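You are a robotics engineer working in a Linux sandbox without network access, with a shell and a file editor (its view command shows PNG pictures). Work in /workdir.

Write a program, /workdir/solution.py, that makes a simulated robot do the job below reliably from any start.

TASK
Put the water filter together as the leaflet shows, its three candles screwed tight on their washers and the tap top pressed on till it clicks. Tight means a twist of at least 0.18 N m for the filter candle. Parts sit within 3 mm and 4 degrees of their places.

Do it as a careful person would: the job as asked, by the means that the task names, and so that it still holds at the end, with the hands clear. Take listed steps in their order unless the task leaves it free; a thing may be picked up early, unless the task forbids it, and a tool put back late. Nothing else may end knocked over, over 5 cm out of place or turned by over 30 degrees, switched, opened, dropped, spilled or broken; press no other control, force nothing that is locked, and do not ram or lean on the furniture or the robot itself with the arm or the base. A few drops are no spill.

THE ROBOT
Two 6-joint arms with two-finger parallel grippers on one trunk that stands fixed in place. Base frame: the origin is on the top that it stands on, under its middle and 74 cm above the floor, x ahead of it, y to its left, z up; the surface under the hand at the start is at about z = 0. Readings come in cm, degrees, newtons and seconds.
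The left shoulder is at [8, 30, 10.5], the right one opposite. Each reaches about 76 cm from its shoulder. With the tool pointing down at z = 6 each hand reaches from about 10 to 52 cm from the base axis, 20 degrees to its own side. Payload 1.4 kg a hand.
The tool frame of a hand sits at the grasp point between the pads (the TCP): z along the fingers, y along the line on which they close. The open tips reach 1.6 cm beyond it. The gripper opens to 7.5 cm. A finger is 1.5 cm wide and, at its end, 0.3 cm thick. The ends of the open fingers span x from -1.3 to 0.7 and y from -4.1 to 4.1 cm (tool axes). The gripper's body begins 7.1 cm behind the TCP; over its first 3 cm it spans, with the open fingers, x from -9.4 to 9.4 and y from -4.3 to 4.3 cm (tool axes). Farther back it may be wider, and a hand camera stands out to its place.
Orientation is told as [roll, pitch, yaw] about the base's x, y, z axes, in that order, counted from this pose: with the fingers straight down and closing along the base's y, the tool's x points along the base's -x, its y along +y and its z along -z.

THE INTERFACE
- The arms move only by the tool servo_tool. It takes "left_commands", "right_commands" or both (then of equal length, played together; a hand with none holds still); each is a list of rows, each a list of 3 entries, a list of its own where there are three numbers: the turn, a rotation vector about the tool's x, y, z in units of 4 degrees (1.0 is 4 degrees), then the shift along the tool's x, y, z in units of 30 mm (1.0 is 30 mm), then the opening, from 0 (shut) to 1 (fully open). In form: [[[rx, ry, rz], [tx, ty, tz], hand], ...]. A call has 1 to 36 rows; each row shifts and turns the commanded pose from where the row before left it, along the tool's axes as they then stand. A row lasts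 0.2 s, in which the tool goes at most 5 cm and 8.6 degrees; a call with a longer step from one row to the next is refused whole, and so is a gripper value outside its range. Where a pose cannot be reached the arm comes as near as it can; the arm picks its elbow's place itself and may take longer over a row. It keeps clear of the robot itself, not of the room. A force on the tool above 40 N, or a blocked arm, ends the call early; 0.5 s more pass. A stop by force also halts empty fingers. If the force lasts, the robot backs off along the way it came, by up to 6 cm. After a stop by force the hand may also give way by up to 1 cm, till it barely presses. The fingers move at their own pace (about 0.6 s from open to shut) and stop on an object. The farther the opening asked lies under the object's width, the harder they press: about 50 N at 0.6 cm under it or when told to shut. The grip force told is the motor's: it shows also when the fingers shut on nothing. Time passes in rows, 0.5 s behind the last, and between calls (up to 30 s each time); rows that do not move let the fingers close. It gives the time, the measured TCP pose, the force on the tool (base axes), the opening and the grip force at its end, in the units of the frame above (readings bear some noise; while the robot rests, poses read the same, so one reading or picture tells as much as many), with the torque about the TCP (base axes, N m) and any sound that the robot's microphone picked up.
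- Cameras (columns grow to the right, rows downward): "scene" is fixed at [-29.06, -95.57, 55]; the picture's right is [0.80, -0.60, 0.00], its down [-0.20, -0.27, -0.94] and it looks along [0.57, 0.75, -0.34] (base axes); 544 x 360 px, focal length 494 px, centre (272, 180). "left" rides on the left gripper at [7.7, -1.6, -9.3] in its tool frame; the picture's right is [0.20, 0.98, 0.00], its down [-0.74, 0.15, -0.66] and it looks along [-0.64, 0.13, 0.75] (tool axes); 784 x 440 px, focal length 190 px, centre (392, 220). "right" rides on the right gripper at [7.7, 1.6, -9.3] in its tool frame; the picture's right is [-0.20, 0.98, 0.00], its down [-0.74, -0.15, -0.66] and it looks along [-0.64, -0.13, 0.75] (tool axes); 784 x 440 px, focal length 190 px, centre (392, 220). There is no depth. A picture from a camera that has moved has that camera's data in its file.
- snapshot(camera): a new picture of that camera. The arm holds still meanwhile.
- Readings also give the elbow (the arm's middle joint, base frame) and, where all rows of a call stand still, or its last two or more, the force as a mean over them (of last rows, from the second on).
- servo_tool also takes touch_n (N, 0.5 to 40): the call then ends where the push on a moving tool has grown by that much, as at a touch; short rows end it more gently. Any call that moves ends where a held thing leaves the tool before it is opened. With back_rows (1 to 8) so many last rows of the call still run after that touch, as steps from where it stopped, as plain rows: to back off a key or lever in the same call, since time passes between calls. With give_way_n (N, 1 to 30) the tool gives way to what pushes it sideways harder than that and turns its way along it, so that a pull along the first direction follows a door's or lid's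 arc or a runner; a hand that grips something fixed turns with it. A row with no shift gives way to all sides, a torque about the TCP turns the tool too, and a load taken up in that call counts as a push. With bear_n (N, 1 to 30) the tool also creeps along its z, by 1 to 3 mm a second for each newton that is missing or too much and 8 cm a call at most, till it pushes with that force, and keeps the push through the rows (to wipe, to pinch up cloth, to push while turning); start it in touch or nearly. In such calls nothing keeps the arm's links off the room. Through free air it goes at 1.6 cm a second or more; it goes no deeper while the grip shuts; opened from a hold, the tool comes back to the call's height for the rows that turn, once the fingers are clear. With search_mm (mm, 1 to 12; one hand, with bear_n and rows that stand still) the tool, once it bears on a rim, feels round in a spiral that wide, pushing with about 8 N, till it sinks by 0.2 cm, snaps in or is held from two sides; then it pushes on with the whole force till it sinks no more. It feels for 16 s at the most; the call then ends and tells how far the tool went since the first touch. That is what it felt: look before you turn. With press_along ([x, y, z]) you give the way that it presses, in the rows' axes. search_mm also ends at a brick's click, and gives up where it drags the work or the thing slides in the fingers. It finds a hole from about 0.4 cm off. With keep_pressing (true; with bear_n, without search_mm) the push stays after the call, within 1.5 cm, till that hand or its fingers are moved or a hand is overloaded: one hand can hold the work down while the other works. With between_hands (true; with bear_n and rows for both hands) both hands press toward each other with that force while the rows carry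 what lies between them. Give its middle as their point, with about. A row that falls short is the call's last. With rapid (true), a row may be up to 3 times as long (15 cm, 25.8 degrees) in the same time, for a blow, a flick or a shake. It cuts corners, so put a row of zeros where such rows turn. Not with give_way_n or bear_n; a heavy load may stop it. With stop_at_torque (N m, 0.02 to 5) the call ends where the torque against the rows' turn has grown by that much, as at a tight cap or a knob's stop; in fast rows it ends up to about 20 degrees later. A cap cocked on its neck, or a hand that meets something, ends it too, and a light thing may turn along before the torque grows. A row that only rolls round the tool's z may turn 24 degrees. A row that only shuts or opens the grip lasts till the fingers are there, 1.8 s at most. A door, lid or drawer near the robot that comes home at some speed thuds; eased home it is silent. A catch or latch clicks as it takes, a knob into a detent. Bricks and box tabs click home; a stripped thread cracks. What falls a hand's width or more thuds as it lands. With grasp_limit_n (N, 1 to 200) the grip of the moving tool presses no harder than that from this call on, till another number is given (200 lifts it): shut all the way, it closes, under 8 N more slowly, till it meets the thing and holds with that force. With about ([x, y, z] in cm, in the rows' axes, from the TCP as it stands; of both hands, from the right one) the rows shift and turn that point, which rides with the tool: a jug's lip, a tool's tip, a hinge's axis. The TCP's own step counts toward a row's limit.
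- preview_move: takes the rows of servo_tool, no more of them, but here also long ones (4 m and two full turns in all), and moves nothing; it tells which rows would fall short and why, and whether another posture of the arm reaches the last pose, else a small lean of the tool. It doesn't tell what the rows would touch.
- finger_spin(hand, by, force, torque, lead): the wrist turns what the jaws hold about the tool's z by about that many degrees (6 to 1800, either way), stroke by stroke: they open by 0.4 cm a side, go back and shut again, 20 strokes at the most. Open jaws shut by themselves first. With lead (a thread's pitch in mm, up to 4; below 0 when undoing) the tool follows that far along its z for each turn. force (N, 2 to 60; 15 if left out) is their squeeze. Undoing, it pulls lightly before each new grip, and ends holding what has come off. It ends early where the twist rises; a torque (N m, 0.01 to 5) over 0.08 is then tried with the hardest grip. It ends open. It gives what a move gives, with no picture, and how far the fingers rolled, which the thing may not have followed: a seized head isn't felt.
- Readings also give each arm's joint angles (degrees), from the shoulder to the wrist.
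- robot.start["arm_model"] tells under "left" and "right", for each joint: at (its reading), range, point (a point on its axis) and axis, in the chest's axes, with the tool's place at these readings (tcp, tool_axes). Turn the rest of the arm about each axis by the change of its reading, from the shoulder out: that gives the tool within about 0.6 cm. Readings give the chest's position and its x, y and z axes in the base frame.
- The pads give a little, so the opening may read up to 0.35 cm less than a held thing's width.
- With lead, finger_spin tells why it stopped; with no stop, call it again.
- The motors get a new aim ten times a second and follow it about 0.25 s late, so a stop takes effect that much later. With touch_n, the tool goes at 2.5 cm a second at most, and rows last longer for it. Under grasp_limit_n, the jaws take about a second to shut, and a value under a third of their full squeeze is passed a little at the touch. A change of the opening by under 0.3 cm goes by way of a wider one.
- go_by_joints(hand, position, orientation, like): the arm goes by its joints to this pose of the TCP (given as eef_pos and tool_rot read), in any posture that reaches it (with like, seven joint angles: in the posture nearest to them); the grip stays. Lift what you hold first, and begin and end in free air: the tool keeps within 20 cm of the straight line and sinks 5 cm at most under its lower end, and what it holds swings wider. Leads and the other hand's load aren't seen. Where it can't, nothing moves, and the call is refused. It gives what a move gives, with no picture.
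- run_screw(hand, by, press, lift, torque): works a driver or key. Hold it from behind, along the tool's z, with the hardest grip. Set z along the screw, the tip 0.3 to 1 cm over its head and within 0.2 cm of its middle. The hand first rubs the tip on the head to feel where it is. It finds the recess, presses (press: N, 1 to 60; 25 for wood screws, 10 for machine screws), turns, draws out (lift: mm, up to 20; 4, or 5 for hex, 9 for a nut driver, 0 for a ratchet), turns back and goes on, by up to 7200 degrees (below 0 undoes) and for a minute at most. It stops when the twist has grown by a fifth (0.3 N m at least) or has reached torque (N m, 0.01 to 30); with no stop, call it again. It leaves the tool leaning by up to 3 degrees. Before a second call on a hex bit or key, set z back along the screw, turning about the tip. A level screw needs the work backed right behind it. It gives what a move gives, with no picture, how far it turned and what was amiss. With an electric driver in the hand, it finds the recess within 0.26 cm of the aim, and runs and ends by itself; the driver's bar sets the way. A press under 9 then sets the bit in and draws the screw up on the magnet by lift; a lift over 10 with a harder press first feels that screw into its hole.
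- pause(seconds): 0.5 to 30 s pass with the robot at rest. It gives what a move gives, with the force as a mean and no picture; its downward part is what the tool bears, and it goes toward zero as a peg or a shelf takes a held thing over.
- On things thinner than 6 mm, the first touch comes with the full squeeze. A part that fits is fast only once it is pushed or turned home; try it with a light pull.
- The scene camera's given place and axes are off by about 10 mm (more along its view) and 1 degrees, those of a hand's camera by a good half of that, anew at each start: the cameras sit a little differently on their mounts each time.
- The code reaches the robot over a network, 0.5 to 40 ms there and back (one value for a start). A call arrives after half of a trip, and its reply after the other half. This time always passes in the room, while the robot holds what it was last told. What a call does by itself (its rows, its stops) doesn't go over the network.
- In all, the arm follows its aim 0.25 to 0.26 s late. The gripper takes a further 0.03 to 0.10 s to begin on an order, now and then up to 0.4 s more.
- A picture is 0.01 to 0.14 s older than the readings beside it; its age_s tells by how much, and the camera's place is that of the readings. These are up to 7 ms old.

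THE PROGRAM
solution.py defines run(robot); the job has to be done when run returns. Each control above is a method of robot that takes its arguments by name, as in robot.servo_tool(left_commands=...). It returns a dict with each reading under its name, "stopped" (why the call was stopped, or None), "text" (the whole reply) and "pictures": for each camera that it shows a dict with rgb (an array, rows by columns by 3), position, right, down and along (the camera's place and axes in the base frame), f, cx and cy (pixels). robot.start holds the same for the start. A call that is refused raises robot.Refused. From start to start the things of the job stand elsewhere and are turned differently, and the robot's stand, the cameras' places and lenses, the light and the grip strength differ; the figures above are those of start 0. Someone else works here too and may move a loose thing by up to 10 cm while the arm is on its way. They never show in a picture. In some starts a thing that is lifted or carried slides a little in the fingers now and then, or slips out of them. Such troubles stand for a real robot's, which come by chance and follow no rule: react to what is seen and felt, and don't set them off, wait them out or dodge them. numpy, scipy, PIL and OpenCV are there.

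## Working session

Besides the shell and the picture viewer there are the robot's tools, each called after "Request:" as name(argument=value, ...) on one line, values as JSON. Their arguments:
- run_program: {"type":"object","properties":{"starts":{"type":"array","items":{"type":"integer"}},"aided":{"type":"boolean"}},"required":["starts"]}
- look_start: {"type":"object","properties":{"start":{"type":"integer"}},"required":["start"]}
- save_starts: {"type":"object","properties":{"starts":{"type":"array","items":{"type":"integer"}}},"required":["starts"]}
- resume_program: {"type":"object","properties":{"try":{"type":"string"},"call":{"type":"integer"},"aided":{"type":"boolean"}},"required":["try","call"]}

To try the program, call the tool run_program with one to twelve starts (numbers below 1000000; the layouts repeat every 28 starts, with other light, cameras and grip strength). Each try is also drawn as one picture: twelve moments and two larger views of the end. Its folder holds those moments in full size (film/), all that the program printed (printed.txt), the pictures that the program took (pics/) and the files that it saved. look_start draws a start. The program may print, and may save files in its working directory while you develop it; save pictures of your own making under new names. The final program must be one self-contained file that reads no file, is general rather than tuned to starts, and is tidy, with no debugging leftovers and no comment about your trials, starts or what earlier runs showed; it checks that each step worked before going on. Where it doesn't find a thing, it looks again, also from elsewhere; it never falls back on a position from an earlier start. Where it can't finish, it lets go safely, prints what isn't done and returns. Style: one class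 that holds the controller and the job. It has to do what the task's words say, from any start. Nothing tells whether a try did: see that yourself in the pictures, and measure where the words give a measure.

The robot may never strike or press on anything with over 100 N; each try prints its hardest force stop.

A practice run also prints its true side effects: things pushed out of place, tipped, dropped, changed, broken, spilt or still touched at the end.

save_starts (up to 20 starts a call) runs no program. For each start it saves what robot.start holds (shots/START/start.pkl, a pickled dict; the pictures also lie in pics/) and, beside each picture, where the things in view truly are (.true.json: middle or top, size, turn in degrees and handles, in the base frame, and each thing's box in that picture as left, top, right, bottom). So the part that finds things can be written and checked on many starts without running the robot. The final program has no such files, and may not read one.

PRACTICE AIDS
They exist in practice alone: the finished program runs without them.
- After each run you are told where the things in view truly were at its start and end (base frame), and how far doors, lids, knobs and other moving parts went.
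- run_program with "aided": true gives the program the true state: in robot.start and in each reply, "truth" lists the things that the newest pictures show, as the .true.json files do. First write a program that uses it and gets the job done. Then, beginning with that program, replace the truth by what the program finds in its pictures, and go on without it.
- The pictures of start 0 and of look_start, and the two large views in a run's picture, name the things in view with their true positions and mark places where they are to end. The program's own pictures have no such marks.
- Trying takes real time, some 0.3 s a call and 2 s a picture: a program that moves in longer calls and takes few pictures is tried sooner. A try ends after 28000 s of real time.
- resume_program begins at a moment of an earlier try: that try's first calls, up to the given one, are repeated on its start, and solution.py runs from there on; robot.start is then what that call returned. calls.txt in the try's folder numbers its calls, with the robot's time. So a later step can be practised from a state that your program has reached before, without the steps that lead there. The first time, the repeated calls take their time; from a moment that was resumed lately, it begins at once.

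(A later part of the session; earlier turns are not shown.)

```bash
cd /workdir; ls; wc -l src/*; cat build.sh; cat src/f_moving.py
```

```text
__pycache__
build.sh
dev
pics
runs
shots
solution.py
src
start0
v
   205 src/a_geometry.py
   186 src/b_parts.py
   291 src/c_vision.py
   130 src/d_class.py
   322 src/e_seeing.py
   347 src/f_moving.py
   173 src/g_planning.py
   191 src/h_handling.py
    88 src/i_screwing.py
   148 src/j_job.py
  2081 total
#!/bin/bash
# build.sh [extra files] : concatenates src into solution.py
cd /workdir; cat src/*.py "$@" > solution.py; python3 -m py_compile solution.py

    # ------------------------------------------------------------ keeping clear

    def arm_spheres(self, hand, q, with_hand=True, gap=None):
        """Spheres that fill an arm, links first, for one or many sets of joint readings."""
        frames = self.true_frames(hand, q)
        groups = dict(LINK_SPHERES)
        if with_hand:
            groups[6] = hand_spheres(hand, self.arms[hand].gap if gap is None else gap)
        return np.concatenate([np.concatenate([apply(frames[i], s[:, :3]), np.broadcast_to(
            s[:, 3:], q.shape[:-1] + (len(s), 1))], -1) for i, s in groups.items()], -2)

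    def clearance(self, hand, q, gap=None, load=None, ignore=(), fine=0.0):
        """Least distance of the arm and its load (part, pose in the hand) from everything else, for each q.

        In fine work the other arm is parked, and the fingers may come that much nearer than the rest.
        """
        spheres, links = self.arm_spheres(hand, q, True, gap), sum(map(len, LINK_SPHERES.values()))
        if load:
            shell = part_spheres(load[0].kind)
            spheres = np.hstack([spheres, np.dstack([apply(self.true_frames(hand, q)[6] @ load[1], shell[:, :3]),
                                                     np.tile(shell[:, 3], (len(q), 1))])])
        upper_arm, tool = spheres[:, None, :7], spheres[:, links:][:, ::-2, None]
        least = 0.45 * ((norm((tool - upper_arm)[..., :3], axis=-1) - tool[..., 3] - upper_arm[..., 3]).min((1, 2)) - 0.3)
        least = np.minimum(least, abs(q[:, None] - self.arms[hand].refused).max(-1).min(1, initial=99) / 7 - 0.4)
        spheres = spheres[:, len(LINK_SPHERES[0]):]
        points, radii = spheres[..., :3], spheres[..., 3]
        gaps = np.minimum(points[..., 2] + 0.7 * (radii < 0.65), self.wall - 1.5 - points[..., 1])
        if self.room is None:
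            self.room = distance_transform_edt(np.arange(1, 46) > self.clutter[..., None]) - 0.7
        cells = np.clip((points - [*TABLE[0, 0], 1]).round().astype(int), 0, np.array(self.room.shape) - 1)
        gaps = np.minimum(gaps, self.room[tuple(np.moveaxis(cells, -1, 0))] + 9 * (not self.clutter.any())) - radii
        other = OTHER[hand]
        balls = np.vstack([POLE_SPHERES, self.arm_spheres(other, PARKED[other] if fine else self.arms[other].q)])
        balls = balls[(balls[:, 3] > 1) | (np.arange(len(balls)) % 4 == 0)] + [0, 0, 0, 0.5]
        rings = [(x, y, -9, r, z - 0.8 * r, z + 0.8 * r, 0.6) for x, y, z, r in balls] + [(*foot, 1) for foot in FEET]
        for part in self.parts:
            if part not in ignore and part is not self.arms[hand].held and not (load and part is load[0]):
                doubt = np.array([0, 0, -20, 10, 0, 0]) * (part in self.sought)
                rings += [(*ring, 1) for ring in solids(part.kind, self.pose(part)) + doubt]
        points, radii, gaps = points.reshape(-1, 3), radii.ravel(), gaps.ravel()
        for x, y, inner, outer, bottom, top, weight in rings:
            i = np.flatnonzero(abs(points[:, 1] - y) < outer + radii + 4 / weight)
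            r, z = np.hypot(points[i, 0] - x, points[i, 1] - y), points[i, 2]
            dr, dz = np.maximum(inner - r, r - outer), np.maximum(bottom - z, z - top)
            distance = np.hypot(np.maximum(dr, 0), np.maximum(dz, 0)) + np.minimum(np.maximum(dr, dz), 0)
            gaps[i] = np.minimum(gaps[i], weight * (distance - radii[i]))
        gaps += (radii < 0.65) * np.clip(3 * gaps + 0.5, 0, fine)
        least = np.minimum(least, gaps.reshape(len(q), -1).min(1))
        return np.minimum(np.minimum(least, 0.6 * (joint_margin(q) - 1)), 4)

    def load(self, hand):
        held = self.arms[hand].held
        return held and (held, held.pose)

    def vias(self, hand, ends):
        """Joint angles that a path between two others might pass: above and between them, and close round them."""
        tools, rng, count = self.true_frames(hand, ends)[6], self.rng, 400
        mix, side, (start, goal) = rng.random((3, count)), rng.integers(0, 2, count), ends[:, 0]
        swing = np.where(mix[0] < 0.5, ends[side, 0], start + (goal - start) * (2.6 * mix[0] - 1.45))
        radius = norm(tools[:, :2, 3] - shoulder(hand)[:2, 3], axis=1)[side] * np.where(mix[1] < 0.4, 1, 0.4 + 0.7 * mix[1])
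        height = tools[side, 2, 3] + mix[2] ** 1.5 * (max(tools[:, 2, 3].max() + 8, 32) - tools[side, 2, 3])
        yaw = (heading(tools[:, :2, 1]) - 90 - ends[:, 0])[side] * (mix[0] < 0.4)
        tilt = np.minimum(lean(tools)[side] + rng.uniform(0, 1, count) ** 2 * 35, 65)
        far = self.joints_for(hand, shift(*shoulder(hand)[:2, 3], 0) @ turn(2, swing) @ shift(radius, 0, height)
                              @ tool_pose(yaw, tilt))
        up, back = np.array([(4, 0), (0, 4), (3, 3), (8, 0), (0, 8), (6, 6)]).T[..., None]
        behind = self.joints_for(hand, shift(0, 0, up) @ tools @ shift(0, 0, -back)).reshape(-1, 6)
        near = ends[side] + rng.normal([0, -10, 0, 0, 0, 0], [5, 10, 12, 18, 18, 15], (count, 6)) * mix[2, :, None]
        return [(behind, 12), (far, 80), (near, 50)]

    def route(self, hand, goal, spare):
        """Joint angles of the corners of a path to the goal's joint angles with this much room, if any."""
        ends, load = np.array([self.arms[hand].q, goal]), self.load(hand)
        tools, at_ends = self.true_frames(hand, ends)[6], self.clearance(hand, ends, load=load)

        def roomy(qs):
            way = norm(self.true_frames(hand, qs)[6][:, None, :3, 3] - tools[:, :3, 3], axis=-1)
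            return self.clearance(hand, qs, load=load) > np.minimum((at_ends - 0.3 + 0.08 * spare * way).min(1), spare)

        def passable(a, b):
            return roomy(np.linspace(a, b, int(travel(a, b) / 2))).all()
        if at_ends[1] < -0.5:
            return []
        if passable(*ends):
            return ends
        nodes = np.vstack([ends] + [qs[roomy(qs)][:most] for qs, most in self.vias(hand, ends)])
        lengths, checked = travel(nodes[:, None], nodes), set()
        for _ in range(400):
            before = dijkstra(lengths ** 1.1, indices=1, return_predecessors=True)[1]
            if before[0] < 0:
                break
            path = [0]
            while path[-1] != 1:
                path.append(before[path[-1]])
            for a, b in set(zip(path, path[1:])) - checked:
                if not passable(nodes[a], nodes[b]):
                    lengths[a, b] = lengths[b, a] = 0
                    break
                checked.add((a, b))
            else:
                return nodes[path]
        return []

    # ------------------------------------------------------------ moving

    def play(self, hand, poses, **options):
        """Leads a hand through poses, given as its readings would be; tells why it was stopped, if it was."""
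        arm = self.arms[hand]
        q = joint_angles(hand, np.array(poses)) - JOINT_MIDDLE
        poses = link_frames(hand, JOINT_MIDDLE + np.clip(q, -JOINT_RANGE - 1, JOINT_RANGE + 1))[6]
        poses = [pose for a, b in zip([arm.aim, *poses], poses) for pose in between(a, b, 4.8, 8.4)]
        for first in range(0, len(poses), 36):
            chunk = np.array(poses[first:first + 36])
            steps = [as_motion(step) for step in inv([arm.aim, *chunk[:-1]]) @ chunk]
            rows = [[(s[3:] / (4 * DEG)).tolist(), (s[:3] / 3).tolist(), float(arm.gap / FULL_GAP)] for s in steps]
            try:
                reply = self.robot.servo_tool(**{hand + "_commands": rows}, **options)
            except self.robot.Refused as refusal:
                raise Setback("a move was refused (%s)" % refusal)
            self.take_reading(reply, hand, joint_angles(hand, chunk))
            hindered = next((why for why in ("out of reach", "leant on something") if why in reply["text"]), None)
            stopped = reply["stopped"] or hindered
            arm.aim = self.read_pose(hand) if stopped else chunk[-1]
            if hindered:
                arm.refused = np.vstack([arm.refused, arm.q])
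            if arm.held and not arm.gap and not self.grips(hand):
                raise Setback("the %s has slipped out of the fingers" % arm.held.kind)
            if stopped:
                return stopped
        return None

    def grips(self, hand):
        gap = self.reply[hand + "_finger_gap"]
        return gap > 0.15 and abs(gap - self.arms[hand].hold.width + 0.1) < 0.4

    def go(self, hand, goal):
        """Takes the tool to the pose by a free path."""
        arm, q = self.arms[hand], self.joints_for(hand, goal)
        corners = next(filter(len, (self.route(hand, q, spare) for spare in (1.8, 1.3, 0.9))), None)
        if corners is None:
            arm.refused = np.vstack([arm.refused, q])
            raise Setback("no free path for the %s hand" % hand)
        corners, poses = np.vstack([joint_angles(hand, arm.aim), corners[1:] + arm.trim]), []
        for a, b in zip(corners, corners[1:]):
            fine = link_frames(hand, np.linspace(a, b, 13))[6]
            steps = np.array([as_motion(step) for step in inv(fine[:-1]) @ fine[1:]])
            rows = 12 * 1.57 * max(norm(steps[:, :3], axis=1).max() / 3, norm(steps[:, 3:], axis=1).max() / (6.5 * DEG))
            share = (1 - np.cos(np.linspace(0, np.pi, int(rows) + 3)[1:, None])) / 2
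            poses += list(link_frames(hand, a + share * (b - a))[6])
        stopped = self.play(hand, poses)
        if stopped or norm((self.read_pose(hand) - arm.aim)[:3, 3]) > 2:
            raise Setback("the %s hand did not arrive (%s)" % (hand, stopped))
        self.note_trailing(hand)

    def line(self, hand, goal, step=1.0):
        """Readings along a straight line to the pose, in steps of at most this length."""
        arm = self.arms[hand]
        end = link_frames(hand, self.joints_for(hand, goal) + arm.trim)[6]
        return between(arm.aim, end, step, min(6 * step, 7))

    def slide(self, hand, goal, step=1.0, **options):
        return self.play(hand, self.line(hand, goal, step), **options)

    def settle(self, hand, goal, within=1.3):
        """Slides to the pose through free air."""
        stopped = self.slide(hand, goal)
        self.note("settle", hand, goal)
        self.insist_on_arrival(hand, goal, 0 if stopped else within)
        self.note_trailing(hand)

    def insist_on_arrival(self, hand, goal, within):
        """A pose that the hand is kept from is shunned from then on."""
        arm = self.arms[hand]
        if norm((self.pose(hand) - goal)[:3, 3]) > within:
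            arm.refused, arm.trim = np.vstack([arm.refused, self.joints_for(hand, goal)]), np.zeros(6)
            raise Setback("the %s hand was held up" % hand)

    def note_trailing(self, hand):
        """The soft joints rest a little off their aim; later moves allow for that."""
        arm = self.arms[hand]
        off = norm((link_frames(hand, arm.q + arm.trim)[6] - arm.aim)[:3, 3])
        arm.trim += np.clip(1.5 * off, 0.3, 0.8) * np.clip(joint_angles(hand, arm.aim) - arm.q - arm.trim, -2, 2)

    def set_gap(self, hand, gap, **options):
        self.arms[hand].gap = gap
        self.play(hand, [self.arms[hand].aim], **options)

    def clear_of(self, hand, T, distance):
        """Of the poses that far behind or above T, the one with the freest straight way."""
        level, share = shift(*T[:3, 3]) @ turn(2, heading(T[:2, 1]) - 90), np.array([[0.35], [0.7], [1]])
        slope, tilt = grid(np.arange(10, 91, 16), [0, 6, 12, -6]).T
        poses = (level @ shift(-distance * share * np.cos(slope * DEG), 0, distance * share * np.sin(slope * DEG))
                 @ turn(1, -tilt * share) @ inv(level) @ T)
        free = self.clearance(hand, self.joints_for(hand, poses.reshape(-1, 4, 4)), load=self.load(hand), fine=0.6)
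        free = np.minimum(free, 2).reshape(3, -1)
        return poses[-1, (free.mean(0) + free.min(0) - abs(slope + lean(T) - 90) / 150 - abs(tilt) / 50).argmax()]

    def rise(self, hand, height):
        """Straight up, tilting outward no more than the joints need."""
        start, poses = self.pose(hand), []
        outward = turn(2, self.arms[hand].q[0])
        tilts = outward @ turn(1, -np.arange(0, 50.0)) @ inv(outward)
        for z in np.linspace(start[2, 3], height, 12)[1:]:
            q = self.joints_for(hand, shift(*start[:2, 3], z) @ tilts @ shift(*-start[:3, 3]) @ start)
            poses.append(link_frames(hand, q[np.minimum(joint_margin(q), 6).argmax()])[6])
        self.play(hand, poses)

    def stations(self, hand, spots):
        """Tool poses for rows of swing, radius, height and yaw, each as upright as the joints allow."""
        swing, radius, height, yaw = spots.T[..., None]
        T = (shift(*shoulder(hand)[:2, 3], 0) @ turn(2, swing) @ shift(radius, 0, height)
             @ tool_pose(yaw, np.arange(-8, 56, 5.0)))
        q = joint_angles(hand, T @ inv(as_pose(self.arms[hand].errors[42:])))
        return T[np.arange(len(T)), np.minimum(joint_margin(q), 9).argmax(1)]

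    def look_for(self, wanted, hands=SIDES):
        """Scans from the place that best shows the table cells with these weights."""
        some = (wanted > 0.001) & (TABLE % 3 == 0).all(-1)
        cells, weights, covered = TABLE[some], wanted[some], self.coverage[some]
        options = []
        for hand in hands:
            arm = self.arms[hand]
            tools = self.stations(hand, grid(np.arange(-90, 91, 15), [17, 25, 33, 42, 50], [14, 19, 25], [-40, 0, 40]))
            cameras = tools @ arm.camera.pose
            seen = apply(inv(cameras), np.c_[cells, np.ones(len(cells))])
            way, height = cameras[:, None, :2, 3] - cells, cameras[:, 2, 3, None]
            shown = sample(arm.sight.free, project(arm.sight, seen) * 1.1 - 0.1 * arm.sight.centre, cv2.BORDER_CONSTANT)
            for kind, T in self.scene():
                if SOLIDS[kind][0, 3] > 2:
                    along = np.clip(((T[:2, 3] - cells) * way).sum(-1) / (way ** 2).sum(-1), 0,
                                    (T[2, 3] + SOLIDS[kind][:, 5].max()) / height)
                    shown *= norm(cells + along[..., None] * way - T[:2, 3], axis=-1) > SOLIDS[kind][0, 3]
            q = self.joints_for(hand, tools)
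            better = np.maximum(shown * sharpness(norm(way, axis=-1), height) - 0.9 * covered, 0)
            gain = better @ weights / (1 + abs(q - arm.q).max(1) / 300)
            for earlier in self.sightings:
                gain[(abs(q - earlier.q).max(1) < 8) & (earlier.hand == hand) & (earlier.round == self.round)] *= 0.3
            free = np.flatnonzero(self.clearance(hand, q, load=self.load(hand)) > 2.5)
            options += [(gain[i], hand, tools[i]) for i in free]
        for _, hand, tool in sorted(options, key=lambda option: -option[0])[:6]:
            try:
                self.go(hand, tool)
            except Setback:
                continue
            self.scan(hand)
            return

    def survey(self):
        """Looks round until all parts are found and both cameras have seen them from several sides."""
        for hand in SIDES:
            self.scan(hand, self.robot.start["pictures"][hand])
        for hand in SIDES:
            self.rise(hand, 24)
            self.scan(hand)
        for count in range(24):
            if count >= 6 and sum(not part.missed for part in self.parts) == sum(COUNTS.values()):
                break
            self.look_for(self.unseen(), [list(SIDES)[count % 2]] if count < 6 else SIDES)
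        self.round = 1
        self.map_room()

    def unseen(self):
        """How little each cell of the table within reach has been seen in this round of looking."""
        x, y = np.moveaxis(TABLE, -1, 0)
        cells = (x > 0) & (x < 68) & (y > -40) & (y < self.wall) & (np.hypot(x - 6, abs(y) - 30) > 9)
        for part in self.parts:
            if not part.parent and not part.missed:
                cells &= norm(TABLE - part.pose[:2, 3], axis=-1) > SOLIDS[part.kind][0, 3] + 1.5
        return cells * (1.05 - self.coverage) * (1 - 0.8 * (self.clutter > 0))

    def search(self, kind):
        """Looks from new places, in widening circles round where a part of this kind was, until all are seen."""
        self.round, self.coverage = self.round + 1, np.zeros(TABLE.shape[:2])
        for count in range(18):
            self.sought, self.stray = self.lost(kind), STRAY + 3 * count
            if not self.sought and len(self.all_of(kind)) == COUNTS[kind]:
                break
            near = sum(np.exp(-(norm(TABLE - part.pose[:2, 3], axis=-1) / self.stray) ** 2) for part in self.sought)
            self.look_for(self.unseen() * (near + 0.01))
        self.sought, self.stray = [], STRAY
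        if all(part.seat or part in self.lost(kind) for part in self.all_of(kind)):
            raise Setback("the %s is nowhere to be seen" % kind, gravity=5)

    def hidden(self, part, eyes):
        """How much of the line from each eye to a part runs through other parts."""
        line = np.linspace(middle(part.kind, self.pose(part)), eyes, 12)[..., None, :]
        rings = np.vstack([solids(kind, T) for kind, T in self.scene(part)]) + [0, 0, 0, 0.8, -0.8, 0.8]
        inside = norm(line[..., :2] - rings[:, :2], axis=-1) < rings[:, 3]
        return (inside & (line[..., 2] > rings[:, 4]) & (line[..., 2] < rings[:, 5])).any(-1).mean(0)

    def inspect(self, hand, part, sideways=False):
        """Looks at a part from another side, if asked as squarely across its axis as can be."""
        T, radius, arm = self.pose(part), bounding_ball(part.kind)[1], self.arms[hand]
        centre = middle(part.kind, T)
        away, tilt, back = grid(np.arange(-90, 91, 15), np.arange(-10, 71, 10), radius + np.array([2, 4, 8])).T
        tools = shift(*centre) @ tool_pose(heading(centre - shoulder(hand)[:3, 3]) + away, tilt) @ shift(-2.5, 0, -back)
        q, eyes = self.joints_for(hand, tools), (tools @ arm.camera.pose)[:, :3, 3]
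        worth = np.minimum(norm(q - arm.q, axis=1), 40) + self.rng.uniform(0, 20, len(q))
        worth += 100 * np.minimum(self.clearance(hand, q, load=self.load(hand)), 2.2)
        if radius < 6:
            worth -= 100 * np.sqrt(self.hidden(part, eyes))
        if sideways:
            worth -= 100 * abs(unit(eyes - centre) @ T[:3, 2]) + 3 * back
        else:
            worth -= 0.3 * abs(tilt - 10) + abs(back - 4 - radius)
        self.go(hand, tools[worth.argmax()])
        return self.look(hand) if part.parent else self.scan(hand)

    def nearer_hand(self, part):
        return "left" if self.pose(part)[1, 3] > -5 else "right"

    def study(self, part):
        """Tells from several sides how a part that may have been upset rests; only after a fall, also on its head."""
        hand, ways, misfits = self.nearer_hand(part), rests(part.kind), []
        ways = ways[part.fell | (ways[:, 2, 2] > -0.5)]
        self.park(OTHER[hand])
        for count in range(6):
            view, before = self.inspect(hand, part, sideways=True), part.pose
            fits = [self.try_rest(view, part, middle(part.kind, before), rest, 0.4) for rest in ways]
            if not any(fit and fit.good for fit in fits):
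                self.put(part, None, before, on_level(part.kind, before, 0.7, 5))
                if count > 2 * len(misfits):
                    part.missed = 1
                    raise Setback("the %s is not where it was" % part.kind)
                continue
            misfits.append([fit.misfit if fit else 2 for fit in fits])
            total = np.sum(misfits, 0)
            best = total.argmin()
            fit = self.try_rest(view, part, middle(part.kind, before), ways[best], 0.4)
            self.note("study", part, view, fits, total)
            if fit and fit.good:
                self.adopt(part, fit)
                if len(misfits) > 1 and total[ways[:, :3, 2] @ ways[best, :3, 2] < 0.7].min() > total[best] + 0.4:
                    break
        part.upset = False

    def is_parked(self, hand):
        return abs(self.arms[hand].q - PARKED[hand]).max() < 4

    def busy_hand(self):
        return max(SIDES, key=lambda hand: norm(self.arms[hand].q - PARKED[hand]))

    def park(self, hand):
        """Folds an arm away, which leaves the table to the other."""
        if not self.is_parked(hand):
            self.go(hand, self.true_frames(hand, PARKED[hand])[6])
```

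```bash
cd /workdir; cat src/a_geometry.py src/b_parts.py
```

```text
"""Puts a candle water filter together with two arms, in the order of its leaflet.

The hand cameras match the outlines of the parts. One Kalman filter turns these
matches into the poses of the parts and the errors of the arms and cameras.
Lengths are in cm, poses are 4 x 4 matrices, angles are in degrees unless they
belong to a small motion (a shift and a rotation vector in radians).
"""
from types import SimpleNamespace as Record

import cv2
import numpy as np
from numpy.linalg import inv, norm, solve
from scipy.ndimage import distance_transform_edt
from scipy.sparse.csgraph import dijkstra
from scipy.spatial.transform import Rotation

DEG = np.pi / 180


# ---------------------------------------------------------------- geometry

def turn(axis, degrees):
    """Pose(s) turned about x, y or z (axis 0, 1 or 2)."""
    a, i, j = np.radians(degrees), (axis + 1) % 3, (axis + 2) % 3
    T = np.zeros(np.shape(a) + (4, 4)) + np.eye(4)
    T[..., i, i] = T[..., j, j] = np.cos(a)
    T[..., j, i], T[..., i, j] = np.sin(a), -np.sin(a)
    return T


def shift(x, y, z):
    T = np.zeros(np.broadcast(x, y, z).shape + (4, 4)) + np.eye(4)
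    T[..., 0, 3], T[..., 1, 3], T[..., 2, 3] = x, y, z
    return T


def as_pose(motion):
    T = shift(*motion[:3])
    T[:3, :3] = Rotation.from_rotvec(motion[3:]).as_matrix()
    return T


def as_motion(T):
    return np.r_[T[:3, 3], Rotation.from_matrix(T[:3, :3]).as_rotvec()]


def between(start, end, length, degrees):
    """Poses that lead straight from one pose to another, in steps of at most this length and turn."""
    motion = as_motion(inv(start) @ end)
    count = int(max(norm(motion[:3]) / length, norm(motion[3:]) / DEG / degrees)) + 1
    return [start @ as_pose(motion * (k + 1) / count) for k in range(count)]


def adjoint(T):
    """Maps a small motion in the frame T to one in the frame that T is given in."""
    R = T[:3, :3]
    return np.block([[R, np.cross(T[:3, 3], R.T).T], [np.zeros((3, 3)), R]])


def apply(T, points):
    return np.asarray(points) @ T[..., :3, :3].swapaxes(-1, -2) + (T[:3, 3] if T.ndim == 2 else T[..., None, :3, 3])


def unit(v):
    return v / np.maximum(norm(v, axis=-1, keepdims=True), 1e-9)


def heading(v):
    return np.degrees(np.arctan2(v[..., 1], v[..., 0]))


def lean(T):
    """Angle between a frame's z and the vertical."""
    return np.degrees(np.arccos(np.clip(abs(T[..., 2, 2]), 0, 1)))


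def grid(*axes):
    return np.stack(np.meshgrid(*axes, indexing="ij"), -1).reshape(-1, len(axes))


def spread(shifts, degrees):
    """Covariance of a small motion with these deviations."""
    return np.diag(np.r_[np.ones(3) * shifts, np.ones(3) * degrees * DEG] ** 2)


# ---------------------------------------------------------------- the robot

SIDES = {"left": 1, "right": -1}
LINKS = [((0, 0, 0), 2), ((2, 0, 0), 1), ((0, 0, 26.4), 1), ((-6, 0, 24.5), 1), ((0, 0, 7.4), 0), ((0, 0, 0), 2)]
WRIST_TO_TOOL = shift(4.4, 0, 16.63)
JOINT_MIDDLE = np.array([0, 15, 88.5, 0, 0, 0])
JOINT_RANGE = np.array([148, 103, 86.5, 85, 88, 118])
DOWN = np.diag([-1.0, 1, -1, 1])
FULL_GAP = 7.5
PINCH = shift(0.15, 0, 1.15)
PARKED = {"left": np.array([15.0, -30, 80, 78, 0, 0]), "right": np.array([-40.0, -30, 80, 78, 0, 0])}
OTHER = {"left": "right", "right": "left"}
TABLE = grid(np.arange(-10, 85.0), np.arange(-75, 100.0)).reshape(95, 175, 2)


def shoulder(hand):
    return shift(6, 30 * SIDES[hand], 10.5)


def tool_pose(yaw, tilt):
    """Fingers closing level, heading for yaw and tilted that way from straight down."""
    return turn(2, yaw) @ turn(1, -np.asarray(tilt)) @ DOWN


def link_frames(hand, q):
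    """Frames of the six joints and of the tool."""
    T, frames = shoulder(hand), []
    for i, (offset, axis) in enumerate(LINKS):
        T = T @ shift(*offset) @ turn(axis, q[..., i])
        frames.append(T)
    return frames + [T @ WRIST_TO_TOOL]


def joint_angles(hand, T):
    """Elbow-up joint angles for tool pose(s); out of reach, those of the stretched arm."""
    W = inv(shoulder(hand)) @ T @ inv(WRIST_TO_TOOL)
    swing = heading(W[..., :2, 3])
    W = turn(2, -swing) @ W
    pitch = np.arctan2(W[..., 0, 2], W[..., 2, 2]) % (2 * np.pi)
    r, z = W[..., 0, 3] - 2 - 7.4 * np.sin(pitch), W[..., 2, 3] - 7.4 * np.cos(pitch)
    upper, fore = 26.4, np.hypot(6, 24.5)
    bend = np.arccos(np.clip((r * r + z * z - upper ** 2 - fore ** 2) / (2 * upper * fore), -1, 1))
    raised = np.arctan2(r, z) - np.arctan2(fore * np.sin(bend), upper + fore * np.cos(bend))
    elbow = bend + np.arctan2(6, 24.5)
    return np.degrees(np.stack([swing * DEG, raised, elbow, pitch - raised - elbow,
                                -np.arcsin(W[..., 1, 2]), np.arctan2(W[..., 1, 0], W[..., 1, 1])], -1))


def joint_margin(q):
    """How far an arm is from its joints' ends, from full stretch and from having its wrist over its shoulder."""
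    upper, fore, wrist = np.moveaxis(np.cumsum(q[..., 1:4], -1) * DEG, -1, 0)
    radius = 2 + 26.4 * np.sin(upper) + 24.5 * np.sin(fore) - 6 * np.cos(fore) + 7.4 * np.sin(wrist)
    return np.minimum((JOINT_RANGE - abs(q - JOINT_MIDDLE)).min(-1), np.minimum((q[..., 2] - 26) / 3, 2 * radius - 8))


def travel(start, end):
    """The cost of a move from one set of joint angles to another."""
    return norm((end - start) * [1, 1, 0.8, 0.5, 0.4, 0.3], axis=-1) + 12


def joint_twists(frames):
    """Small motion of the world frame for each degree that a joint turns."""
    axes = np.stack([T[..., :3, axis] for T, (_, axis) in zip(frames, LINKS)], -2)
    points = np.stack([T[..., :3, 3] for T in frames[:6]], -2)
    return np.concatenate([np.cross(points, axes), axes], -1) * DEG


def joint_error_terms(hand, q, slack):
    """What a joint's error depends on: offset, two terms of its angle, load, backlash, drift."""
    frames = link_frames(hand, q)
    twists = joint_twists(frames)
    mass_centre = apply(frames[6], [(-4, 0, -13)])
    load = (twists[..., :3] + np.cross(twists[..., 3:], mass_centre))[..., 2] / (15 * DEG)
    a, one = (q - [0, 0, 95, 55, 0, 0]) * DEG, np.ones_like(q)
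    return np.stack([one, np.sin(a), np.cos(a) - 1, load, one * slack, one], -2)


JOINT_DRIFT = np.array([0.07, 0.07, 0.08, 0.12, 0.12, 0.15])
JOINT_ERRORS = np.array([[1.5, 1.5, 1.5, 2, 2, 2], [1.0] * 6, [1.0] * 6, [0.3, 0.3, 0.4, 0.7, 0.7, 0.7],
                         [0.08] * 6, JOINT_DRIFT])


def finger_pieces(gap):
    """Corners of the convex pieces that make up the two fingers, in the tool frame."""
    def section(z, thick):
        inner, back = 0.04 * (1.6 - z) - 0.05, -0.51 - 0.886 * (1.6 - z)
        return [(0.7, inner, z), (0.7, thick, z), (back, inner, z), (back, min(thick, 0.26 + 0.1 * (1.6 - z)), z)]
    tip, knee, root = section(1.6, 0.25), section(-0.7, 0.56), section(-4.9, 2.23)
    return np.array([(np.array(piece) + [0, gap / 2, 0]) * [1, side, 1]
                     for side in (-1, 1) for piece in (tip + knee, knee + root)])


def beads(start, end, count):
    """Spheres (x, y, z, radius) along a line."""
    return np.linspace(start, end, count)


def hand_spheres(hand, gap):
    """Spheres that fill the fingers, the gripper's body and the camera, in the tool frame."""
    finger = np.vstack([beads((0.55, 0.12, 1.45, 0.16), (0.4, 0.33, -0.7, 0.3), 5),
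                        beads((0.1, 0.7, -1.8, 0.6), (-0.4, 1.3, -5.2, 1.1), 4),
                        beads((-0.4, 0.12, 1.45, 0.16), (-5.1, 0.5, -4.0, 0.4), 8),
                        beads((-6.0, 0.8, -5.0, 0.8), (-8.6, 0.8, -6.2, 0.9), 3),
                        beads((-1.2, 0.5, -1.5, 0.5), (-3.2, 1.1, -5.2, 1.1), 3)]) + [0, gap / 2, 0, 0]
    body = np.c_[grid([-7.7, -4.4, -1], [-2.9, 0, 2.9], [-8.3]), np.full(9, 2.0)]
    y = -1.6 * SIDES[hand]
    return np.vstack([finger, finger * [1, -1, 1, 1], body, beads((2, y, -10.5, 0.7), (6.5, y, -10.4, 0.7), 4),
                      [(8.4, y, -10.2, 1.8)], beads((-4.4, 0, -12, 3.3), (-4.4, 0, -17, 3.6), 2)])


# Spheres that fill the arm's links, by the number of the joint that carries them.
LINK_SPHERES = {0: np.array([(0, 0, -6, 6), (1, 0, 0, 5.5)]),
                1: beads((0, 0, 5, 4.5), (0, 0, 26.4, 4.8), 6),
                2: np.vstack([[(-3.5, 0, 2, 6)], beads((-5, 0, 6.5, 5.2), (-6, 0, 17, 5.4), 4),
                              beads((-6, 0, 20.8, 5.6), (-6, 0, 24.5, 5.2), 2)]),
                3: np.array([(-4, 0, 2.5, 3.2), (-7.5, 0, 7.4, 3.5), (-4, 0, 7.4, 3.5)])}
# The room's fixed neighbour of the arms: the camera pole between them.
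POLE_SPHERES = beads((0, 0, 2, 4), (-6, 0, 50, 3), 12)
# The room that the robot keeps free over the ends of its arms' foot plates (upright rings, as for the parts).
FEET = [(6, y, -9, 4.8, 0, 4) for y in (-38, -22, 22, 38)]


# ---------------------------------------------------------------- the parts

WOOD, WALL, WHITE, BLUE, RED, BLACK, GREY, CREAM, SHADE, VAGUE, CLEAR = range(11)
COLOURS = np.array([(130, 108, 86), (125, 126, 118), (185, 183, 177), (50, 85, 150), (170, 40, 35), (35, 35, 37),
                    (85, 85, 88), (175, 165, 143), (105, 105, 103), [np.nan] * 3, (24, 62, 165)])
TRANSMISSION = np.array([0.66, 0.79, 0.88])


def lathe(profile, at=(0, 0, 0), axis=(0, 0, 1)):
    """Cone bands (origin, axis, r0, z0, r1, z1, colour) through points (r, z[, colour from here on])."""
    bands, colour = [], None
    for a, b in zip(profile, profile[1:]):
        colour = a[2] if len(a) > 2 else colour
        bands.append([*at, *axis, *a[:2], *b[:2], colour])
    return np.array(bands, float)


def three(radius):
    return [turn(2, a)[:3, 0] * radius for a in (0, 120, 240)]


TAP, PINS, STUDS = (-12.23, 0, 0), three(9.31), three(-4.2)
SHAPES = {
    "base": np.vstack([
        lathe([(0, 0, WHITE), (8.55, 0), (7.96, 4.95), (0, 4.95)]),
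        lathe([(7.96, 4.95, CLEAR), (7.96, 15.93)]),
        lathe([(0, 4.13, WHITE), (.48, 4.13), (.66, 5.55), (.91, 5.55), (1.11, 5.85), (1.11, 6.77), (1.36, 6.77),
               (1.36, 7.07), (1.11, 7.07), (1.11, 7.97), (1.01, 8.07), (.73, 8.07, SHADE), (.68, 6.3), (0, 6.3)], TAP),
        lathe([(1.26, 8, WHITE), (1.26, 8.3), (.64, 8.3), (.64, 11.1)], (0, 0, 6.1), (-1, 0, 0)),
        *[lathe([(.28, 15.94, BLUE), (.28, 17.1), (.1, 17.35), (0, 17.35)], p) for p in PINS],
        *[lathe([(0, 15.2, VAGUE), (1.45, 15.2), (1.45, 15.94), (.8, 15.94, WHITE), (0, 15.94)], p * .98) for p in PINS]]),
    "deck": np.vstack([
        lathe([(0, 0, WHITE), (7.6, 0), (7.6, .65), (8.39, .65), (8.39, 2.07), (8.14, 2.07), (8.14, 1.1),
               (.69, 1.1), (.69, 4.04), (.59, 4.14), (0, 4.14)]),
        *[lathe([(.81, 1.1, GREY), (.81, 2.58), (.59, 2.83), (0, 2.83)], p) for p in STUDS],
        *[lathe([(.4, .76, WHITE), (.85, .76), (.85, 1.14), (.4, 1.14), (.4, .76)], p) for p in PINS]]),
    "lid": lathe([(3.62, .6, BLUE), (7.5, .6), (7.5, 0), (7.6, 0), (7.6, .6), (8.16, .6), (8.16, .89), (4, 1.3),
                  (4, 2.57), (3.62, 2.57), (3.62, .6)]),
    "cap": lathe([(0, 0, BLUE), (2.8, 0), (2.8, .7), (4.09, .7), (4.09, .9), (1.06, 1.1), (1.06, 2.73),
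                  (.91, 2.88), (0, 2.88)]),
    "candle": lathe([(0, 0, BLUE), (2.26, 0), (2.36, .1), (2.36, 1.17, CREAM), (2.29, 1.22), (2.29, 6.14),
                     (1.99, 6.75), (1.37, 6.75, BLUE), (1.37, 8.14), (1.17, 8.34), (0, 8.34)]),
    "strainer": lathe([(0, 0, WHITE), (3.3, 0), (3.3, 1.73), (3.99, 1.73), (3.99, 2.72), (3.15, 2.72, SHADE),
                       (3.15, .46), (0, .46)]),
    "tap top": lathe([(0, 0, BLUE), (1.44, 0), (1.49, .05), (1.49, 2.46), (1.34, 2.61), (.75, 2.61), (.75, 3),
                      (.6, 3.15), (0, 3.15)]),
    "washer": lathe([(.89, 0, BLACK), (1.8, 0), (1.8, .7), (.89, .7), (.89, 0)]),
    "seal": lathe([(0, 0, RED), (.49, 0), (.64, .15), (.64, 2.51), (0, 2.51)]),
    "tank": lathe([(7.89, 0, CLEAR), (7.89, 11.15)]),
}
COUNTS = {kind: 3 if kind in ("washer", "candle") else 1 for kind in SHAPES}
# The angle after which a part looks the same again, for those that are not simply round.
PERIODS = {"base": 360, "deck": 120}
# A part shows from above as a ring: colour, height, inner and outer radius.
MARKS = {"base": ("pale", 4.95, 0, 8), "deck": ("white", 1.6, 0, 8.4), "lid": ("blue", 1.1, 3.6, 8.2),
         "cap": ("blue", 1, 0, 4.1), "candle": ("blue", 7.6, 0, 1.5), "strainer": ("white", 2.2, 2.5, 4),
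         "tap top": ("blue", 1.5, 0, 1.7), "washer": ("black", .4, .8, 1.8), "seal": ("red", 1.25, 0, .8),
         "tank": ("tinted", 5.6, 0, 8)}
# The parts that may come to lie on their sides, and how they show then.
FALLEN_MARKS = {"seal": ("red", .9, 0, 1), "tap top": ("blue", 1.5, 0, 1.8), "candle": ("cream", 3, 0, 2.8)}
# What the hand must keep clear of, as upright rings: x, y, inner and outer radius, bottom, top.
SOLIDS = {kind: np.array(rings, float) for kind, rings in {
    "base": [(0, 0, -9, 8.5, 0, 5), (0, 0, 7.8, 8.1, 5, 16), (-12.23, 0, -9, 1.3, 4.1, 8.1),
             (-9.5, 0, -9, 1.3, 4.9, 7.3), *[(x, y, -9, 1, 15.2, 17.5) for x, y, _ in PINS]],
    "deck": [(0, 0, -9, 8.4, 0, 1.1), (0, 0, 8.1, 8.4, 1.1, 2.1), (0, 0, -9, .7, 1.1, 4.2),
             *[(x, y, -9, .8, 1.1, 2.85) for x, y, _ in STUDS], *[(x, y, -9, .9, .7, 1.2) for x, y, _ in PINS]],
    "lid": [(0, 0, 3.6, 8.2, 0, 1.2), (0, 0, 3.6, 4, 1.2, 2.7)],
    "cap": [(0, 0, -9, 4.1, 0, 1.1), (0, 0, -9, 1.1, 1.1, 3)],
    "candle": [(0, 0, -9, 2.35, 0, 6.75), (0, 0, -9, 1.4, 6.75, 8.4)],
    "strainer": [(0, 0, -9, 3.3, 0, .5), (0, 0, 3.1, 4, .5, 2.8)],
    "tap top": [(0, 0, -9, 1.5, 0, 3.2)],
    "washer": [(0, 0, -9, 1.8, 0, .8)],
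    "seal": [(0, 0, -9, .65, 0, 2.5)],
    "tank": [(0, 0, 7.75, 8, 0, 11.2)],
}.items()}


def bounding_ball(kind):
    rings = SOLIDS[kind]
    half = rings[:, 5].max() / 2
    return np.array([0, 0, half]), np.hypot((norm(rings[:, :2], axis=1) + rings[:, 3]).max(), half) + 0.1


def lies(T):
    return lean(T) > 60


def stands(T):
    return T[2, 2] > 0.5


def squared(T):
    """The pose without its small tilt and its turn about its own axis."""
    return shift(*T[:3, 3]) @ (turn(2, heading(T[:2, 2])) @ turn(1, 90) if lies(T) else turn(1, 180 * (T[2, 2] < 0)))


def middle(kind, T):
    return apply(T, bounding_ball(kind)[0])


def on_table(kind, poses):
    """Poses of a part that is turned like this and touches the table, with its middle over the origin."""
    centre, upward = bounding_ball(kind)[0], abs(poses[:, 2, 2])
    height = centre[2] * upward + SOLIDS[kind][0, 3] * np.sqrt(np.maximum(1 - upward ** 2, 0))
    return shift(0, 0, height) @ shift(*-(poses[:, :3, :3] @ centre + poses[:, :3, 3]).T) @ poses


def rests(kind):
    """The poses in which a part may come to rest: upright, on its head, or lying any way."""
    return on_table(kind, np.array([np.eye(4), turn(1, 180), *turn(2, np.arange(0, 360, 15)) @ turn(1, 90)]))


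def on_level(kind, T, shifts, degrees):
    """Covariance of the pose of a part that slides and turns on what it rests on; on its head it may also lean."""
    A, tilt = adjoint(inv(T) @ shift(*middle(kind, T))), 0.1 if stands(T) or lies(T) else 6
    return A @ spread([shifts, shifts, 0.02], [tilt, tilt, degrees]) @ A.T


def solids(kind, T):
    """The upright rings that a part at this pose fills."""
    rings = SOLIDS[kind]
    if lies(T):
        radius, length = rings[0, 3], rings[:, 5].max()
        return np.array([(x, y, -9, radius, z - radius, z + radius)
                         for x, y, z in apply(T, np.linspace((0, 0, 0.1 * length), (0, 0, 0.85 * length), 3))])
    return np.c_[apply(T, rings[:, :3] * [1, 1, 0])[:, :2], rings[:, 2:4], rings[:, 4:] + T[2, 3] * stands(T)]


def part_spheres(kind):
    """Small spheres on the rims of a part that is carried."""
    circles = [(x, y, outer, z) for x, y, _, outer, bottom, top in SOLIDS[kind] if outer > 0.82 or not x
               for z in np.linspace(bottom, top, 2 + int((top - bottom) / 3))]
    return np.array([(x + (r - 0.1) * np.cos(a), y + (r - 0.1) * np.sin(a), z, 0.1) for x, y, r, z in circles
                     for a in np.linspace(0, 2 * np.pi, 4 + int(3 * r), endpoint=False)])


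def make_hold(radius, low, width, play, skew=0, ahead=0.0):
    """How a part is held: the radius of the pinched wall (0: across its middle), the height of the fingertips, the
    width between them, how much wider they come and go, how askew they may close, and how far past its middle."""
    return Record(radius=radius, low=low, width=width, play=play, skew=skew, ahead=ahead)


HOLDS = {"seal": make_hold(0, 1.6, 1.28, 1.6, skew=20), "tap top": make_hold(0, 1.0, 2.98, 1.6, skew=14),
         "deck": make_hold(0, 2.2, 1.38, 1.8), "washer": make_hold(0, .12, 3.6, 1.5),
         "candle": make_hold(0, 7.0, 2.74, 1.6, skew=6), "tank": make_hold(7.89, 9.3, .3, 2.4, ahead=.4),
         "lid": make_hold(3.81, 1.45, .45, 2.0), "strainer": make_hold(3.57, 1.8, .85, 1.8),
         "cap": make_hold(0, 1.3, 2.12, 1.6)}
# How a part that has fallen over is held in order to be laid down another way.
SIDE_HOLDS = {"seal": make_hold(0, .12, 1.28, 2.0, skew=40), "tap top": make_hold(0, .7, 2.98, 1.8, skew=10),
              "candle": make_hold(0, 1.4, 4.58, 1.8, skew=12)}
# How the filter is held by its tap, with or without the tap top, in order to be slid along the table.
TAP_HOLD = make_hold(0, 6.4, 2.98, 1.6)
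# Where each part goes: on which part, at which height, from how far above that it must be led in,
# and how far it may be canted as it is put there, since it then drops flat by itself.
SEATS = {kind: Record(on=on, height=height, entry=entry, cant=cant) for kind, (on, height, entry, cant) in {
    "seal": ("base", 6.8, 1.3, 0), "tap top": ("base", 7.1, 2.25, 0), "deck": ("base", 15.3, 1.35, 0),
    "washer": ("deck", 1.1, 1.75, 0), "candle": ("deck", 2.5, .35, 0), "tank": ("deck", 1.1, 1.0, 0),
    "lid": ("tank", 10.55, .6, 4), "strainer": ("lid", .96, 1.65, 8), "cap": ("strainer", 2.12, .65, 12)}.items()}
LOOSE_FITS = ("strainer", "cap")
THREAD_END, PITCH = 1.9, 0.2
STEPS = ["seal", "tap top", "deck", *["washer"] * 3, *["candle"] * 3, "tank", "lid", "strainer", "cap"]
TILTS, YAWS = np.arange(-48, 73, 4.0), np.arange(-180, 180, 10.0)


def grip_pose(hold, tilt, side=1, roll=0):
    """The tool in the frame of the part that it holds, heading along that frame's x."""
    a = np.asarray(tilt) * DEG
    pinch = shift(hold.ahead, side * hold.radius, hold.low + 0.55 * abs(np.sin(a)) + 0.45 * np.cos(a))
    return pinch @ turn(0, roll) @ tool_pose(0, tilt) @ inv(PINCH)


def cant_worth(kind, cant):
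    """What is left of a grip's ease if the part has to drop flat from this cant."""
    return 1 - SOLIDS[kind][:, 3].max() ** 2 * cant / 500


def make_seat(on, place):
    return Record(on=on, place=place, pose=shift(*place))


def stances(hold, leaning):
    """The sides and rolls with which a part can be held, the plainest first."""
    rolls = np.array([0, -0.5, 0.5, -1, 1]) * hold.skew if leaning and hold.skew else [0]
    return grid([1, -1] if hold.radius else [1], rolls)
```

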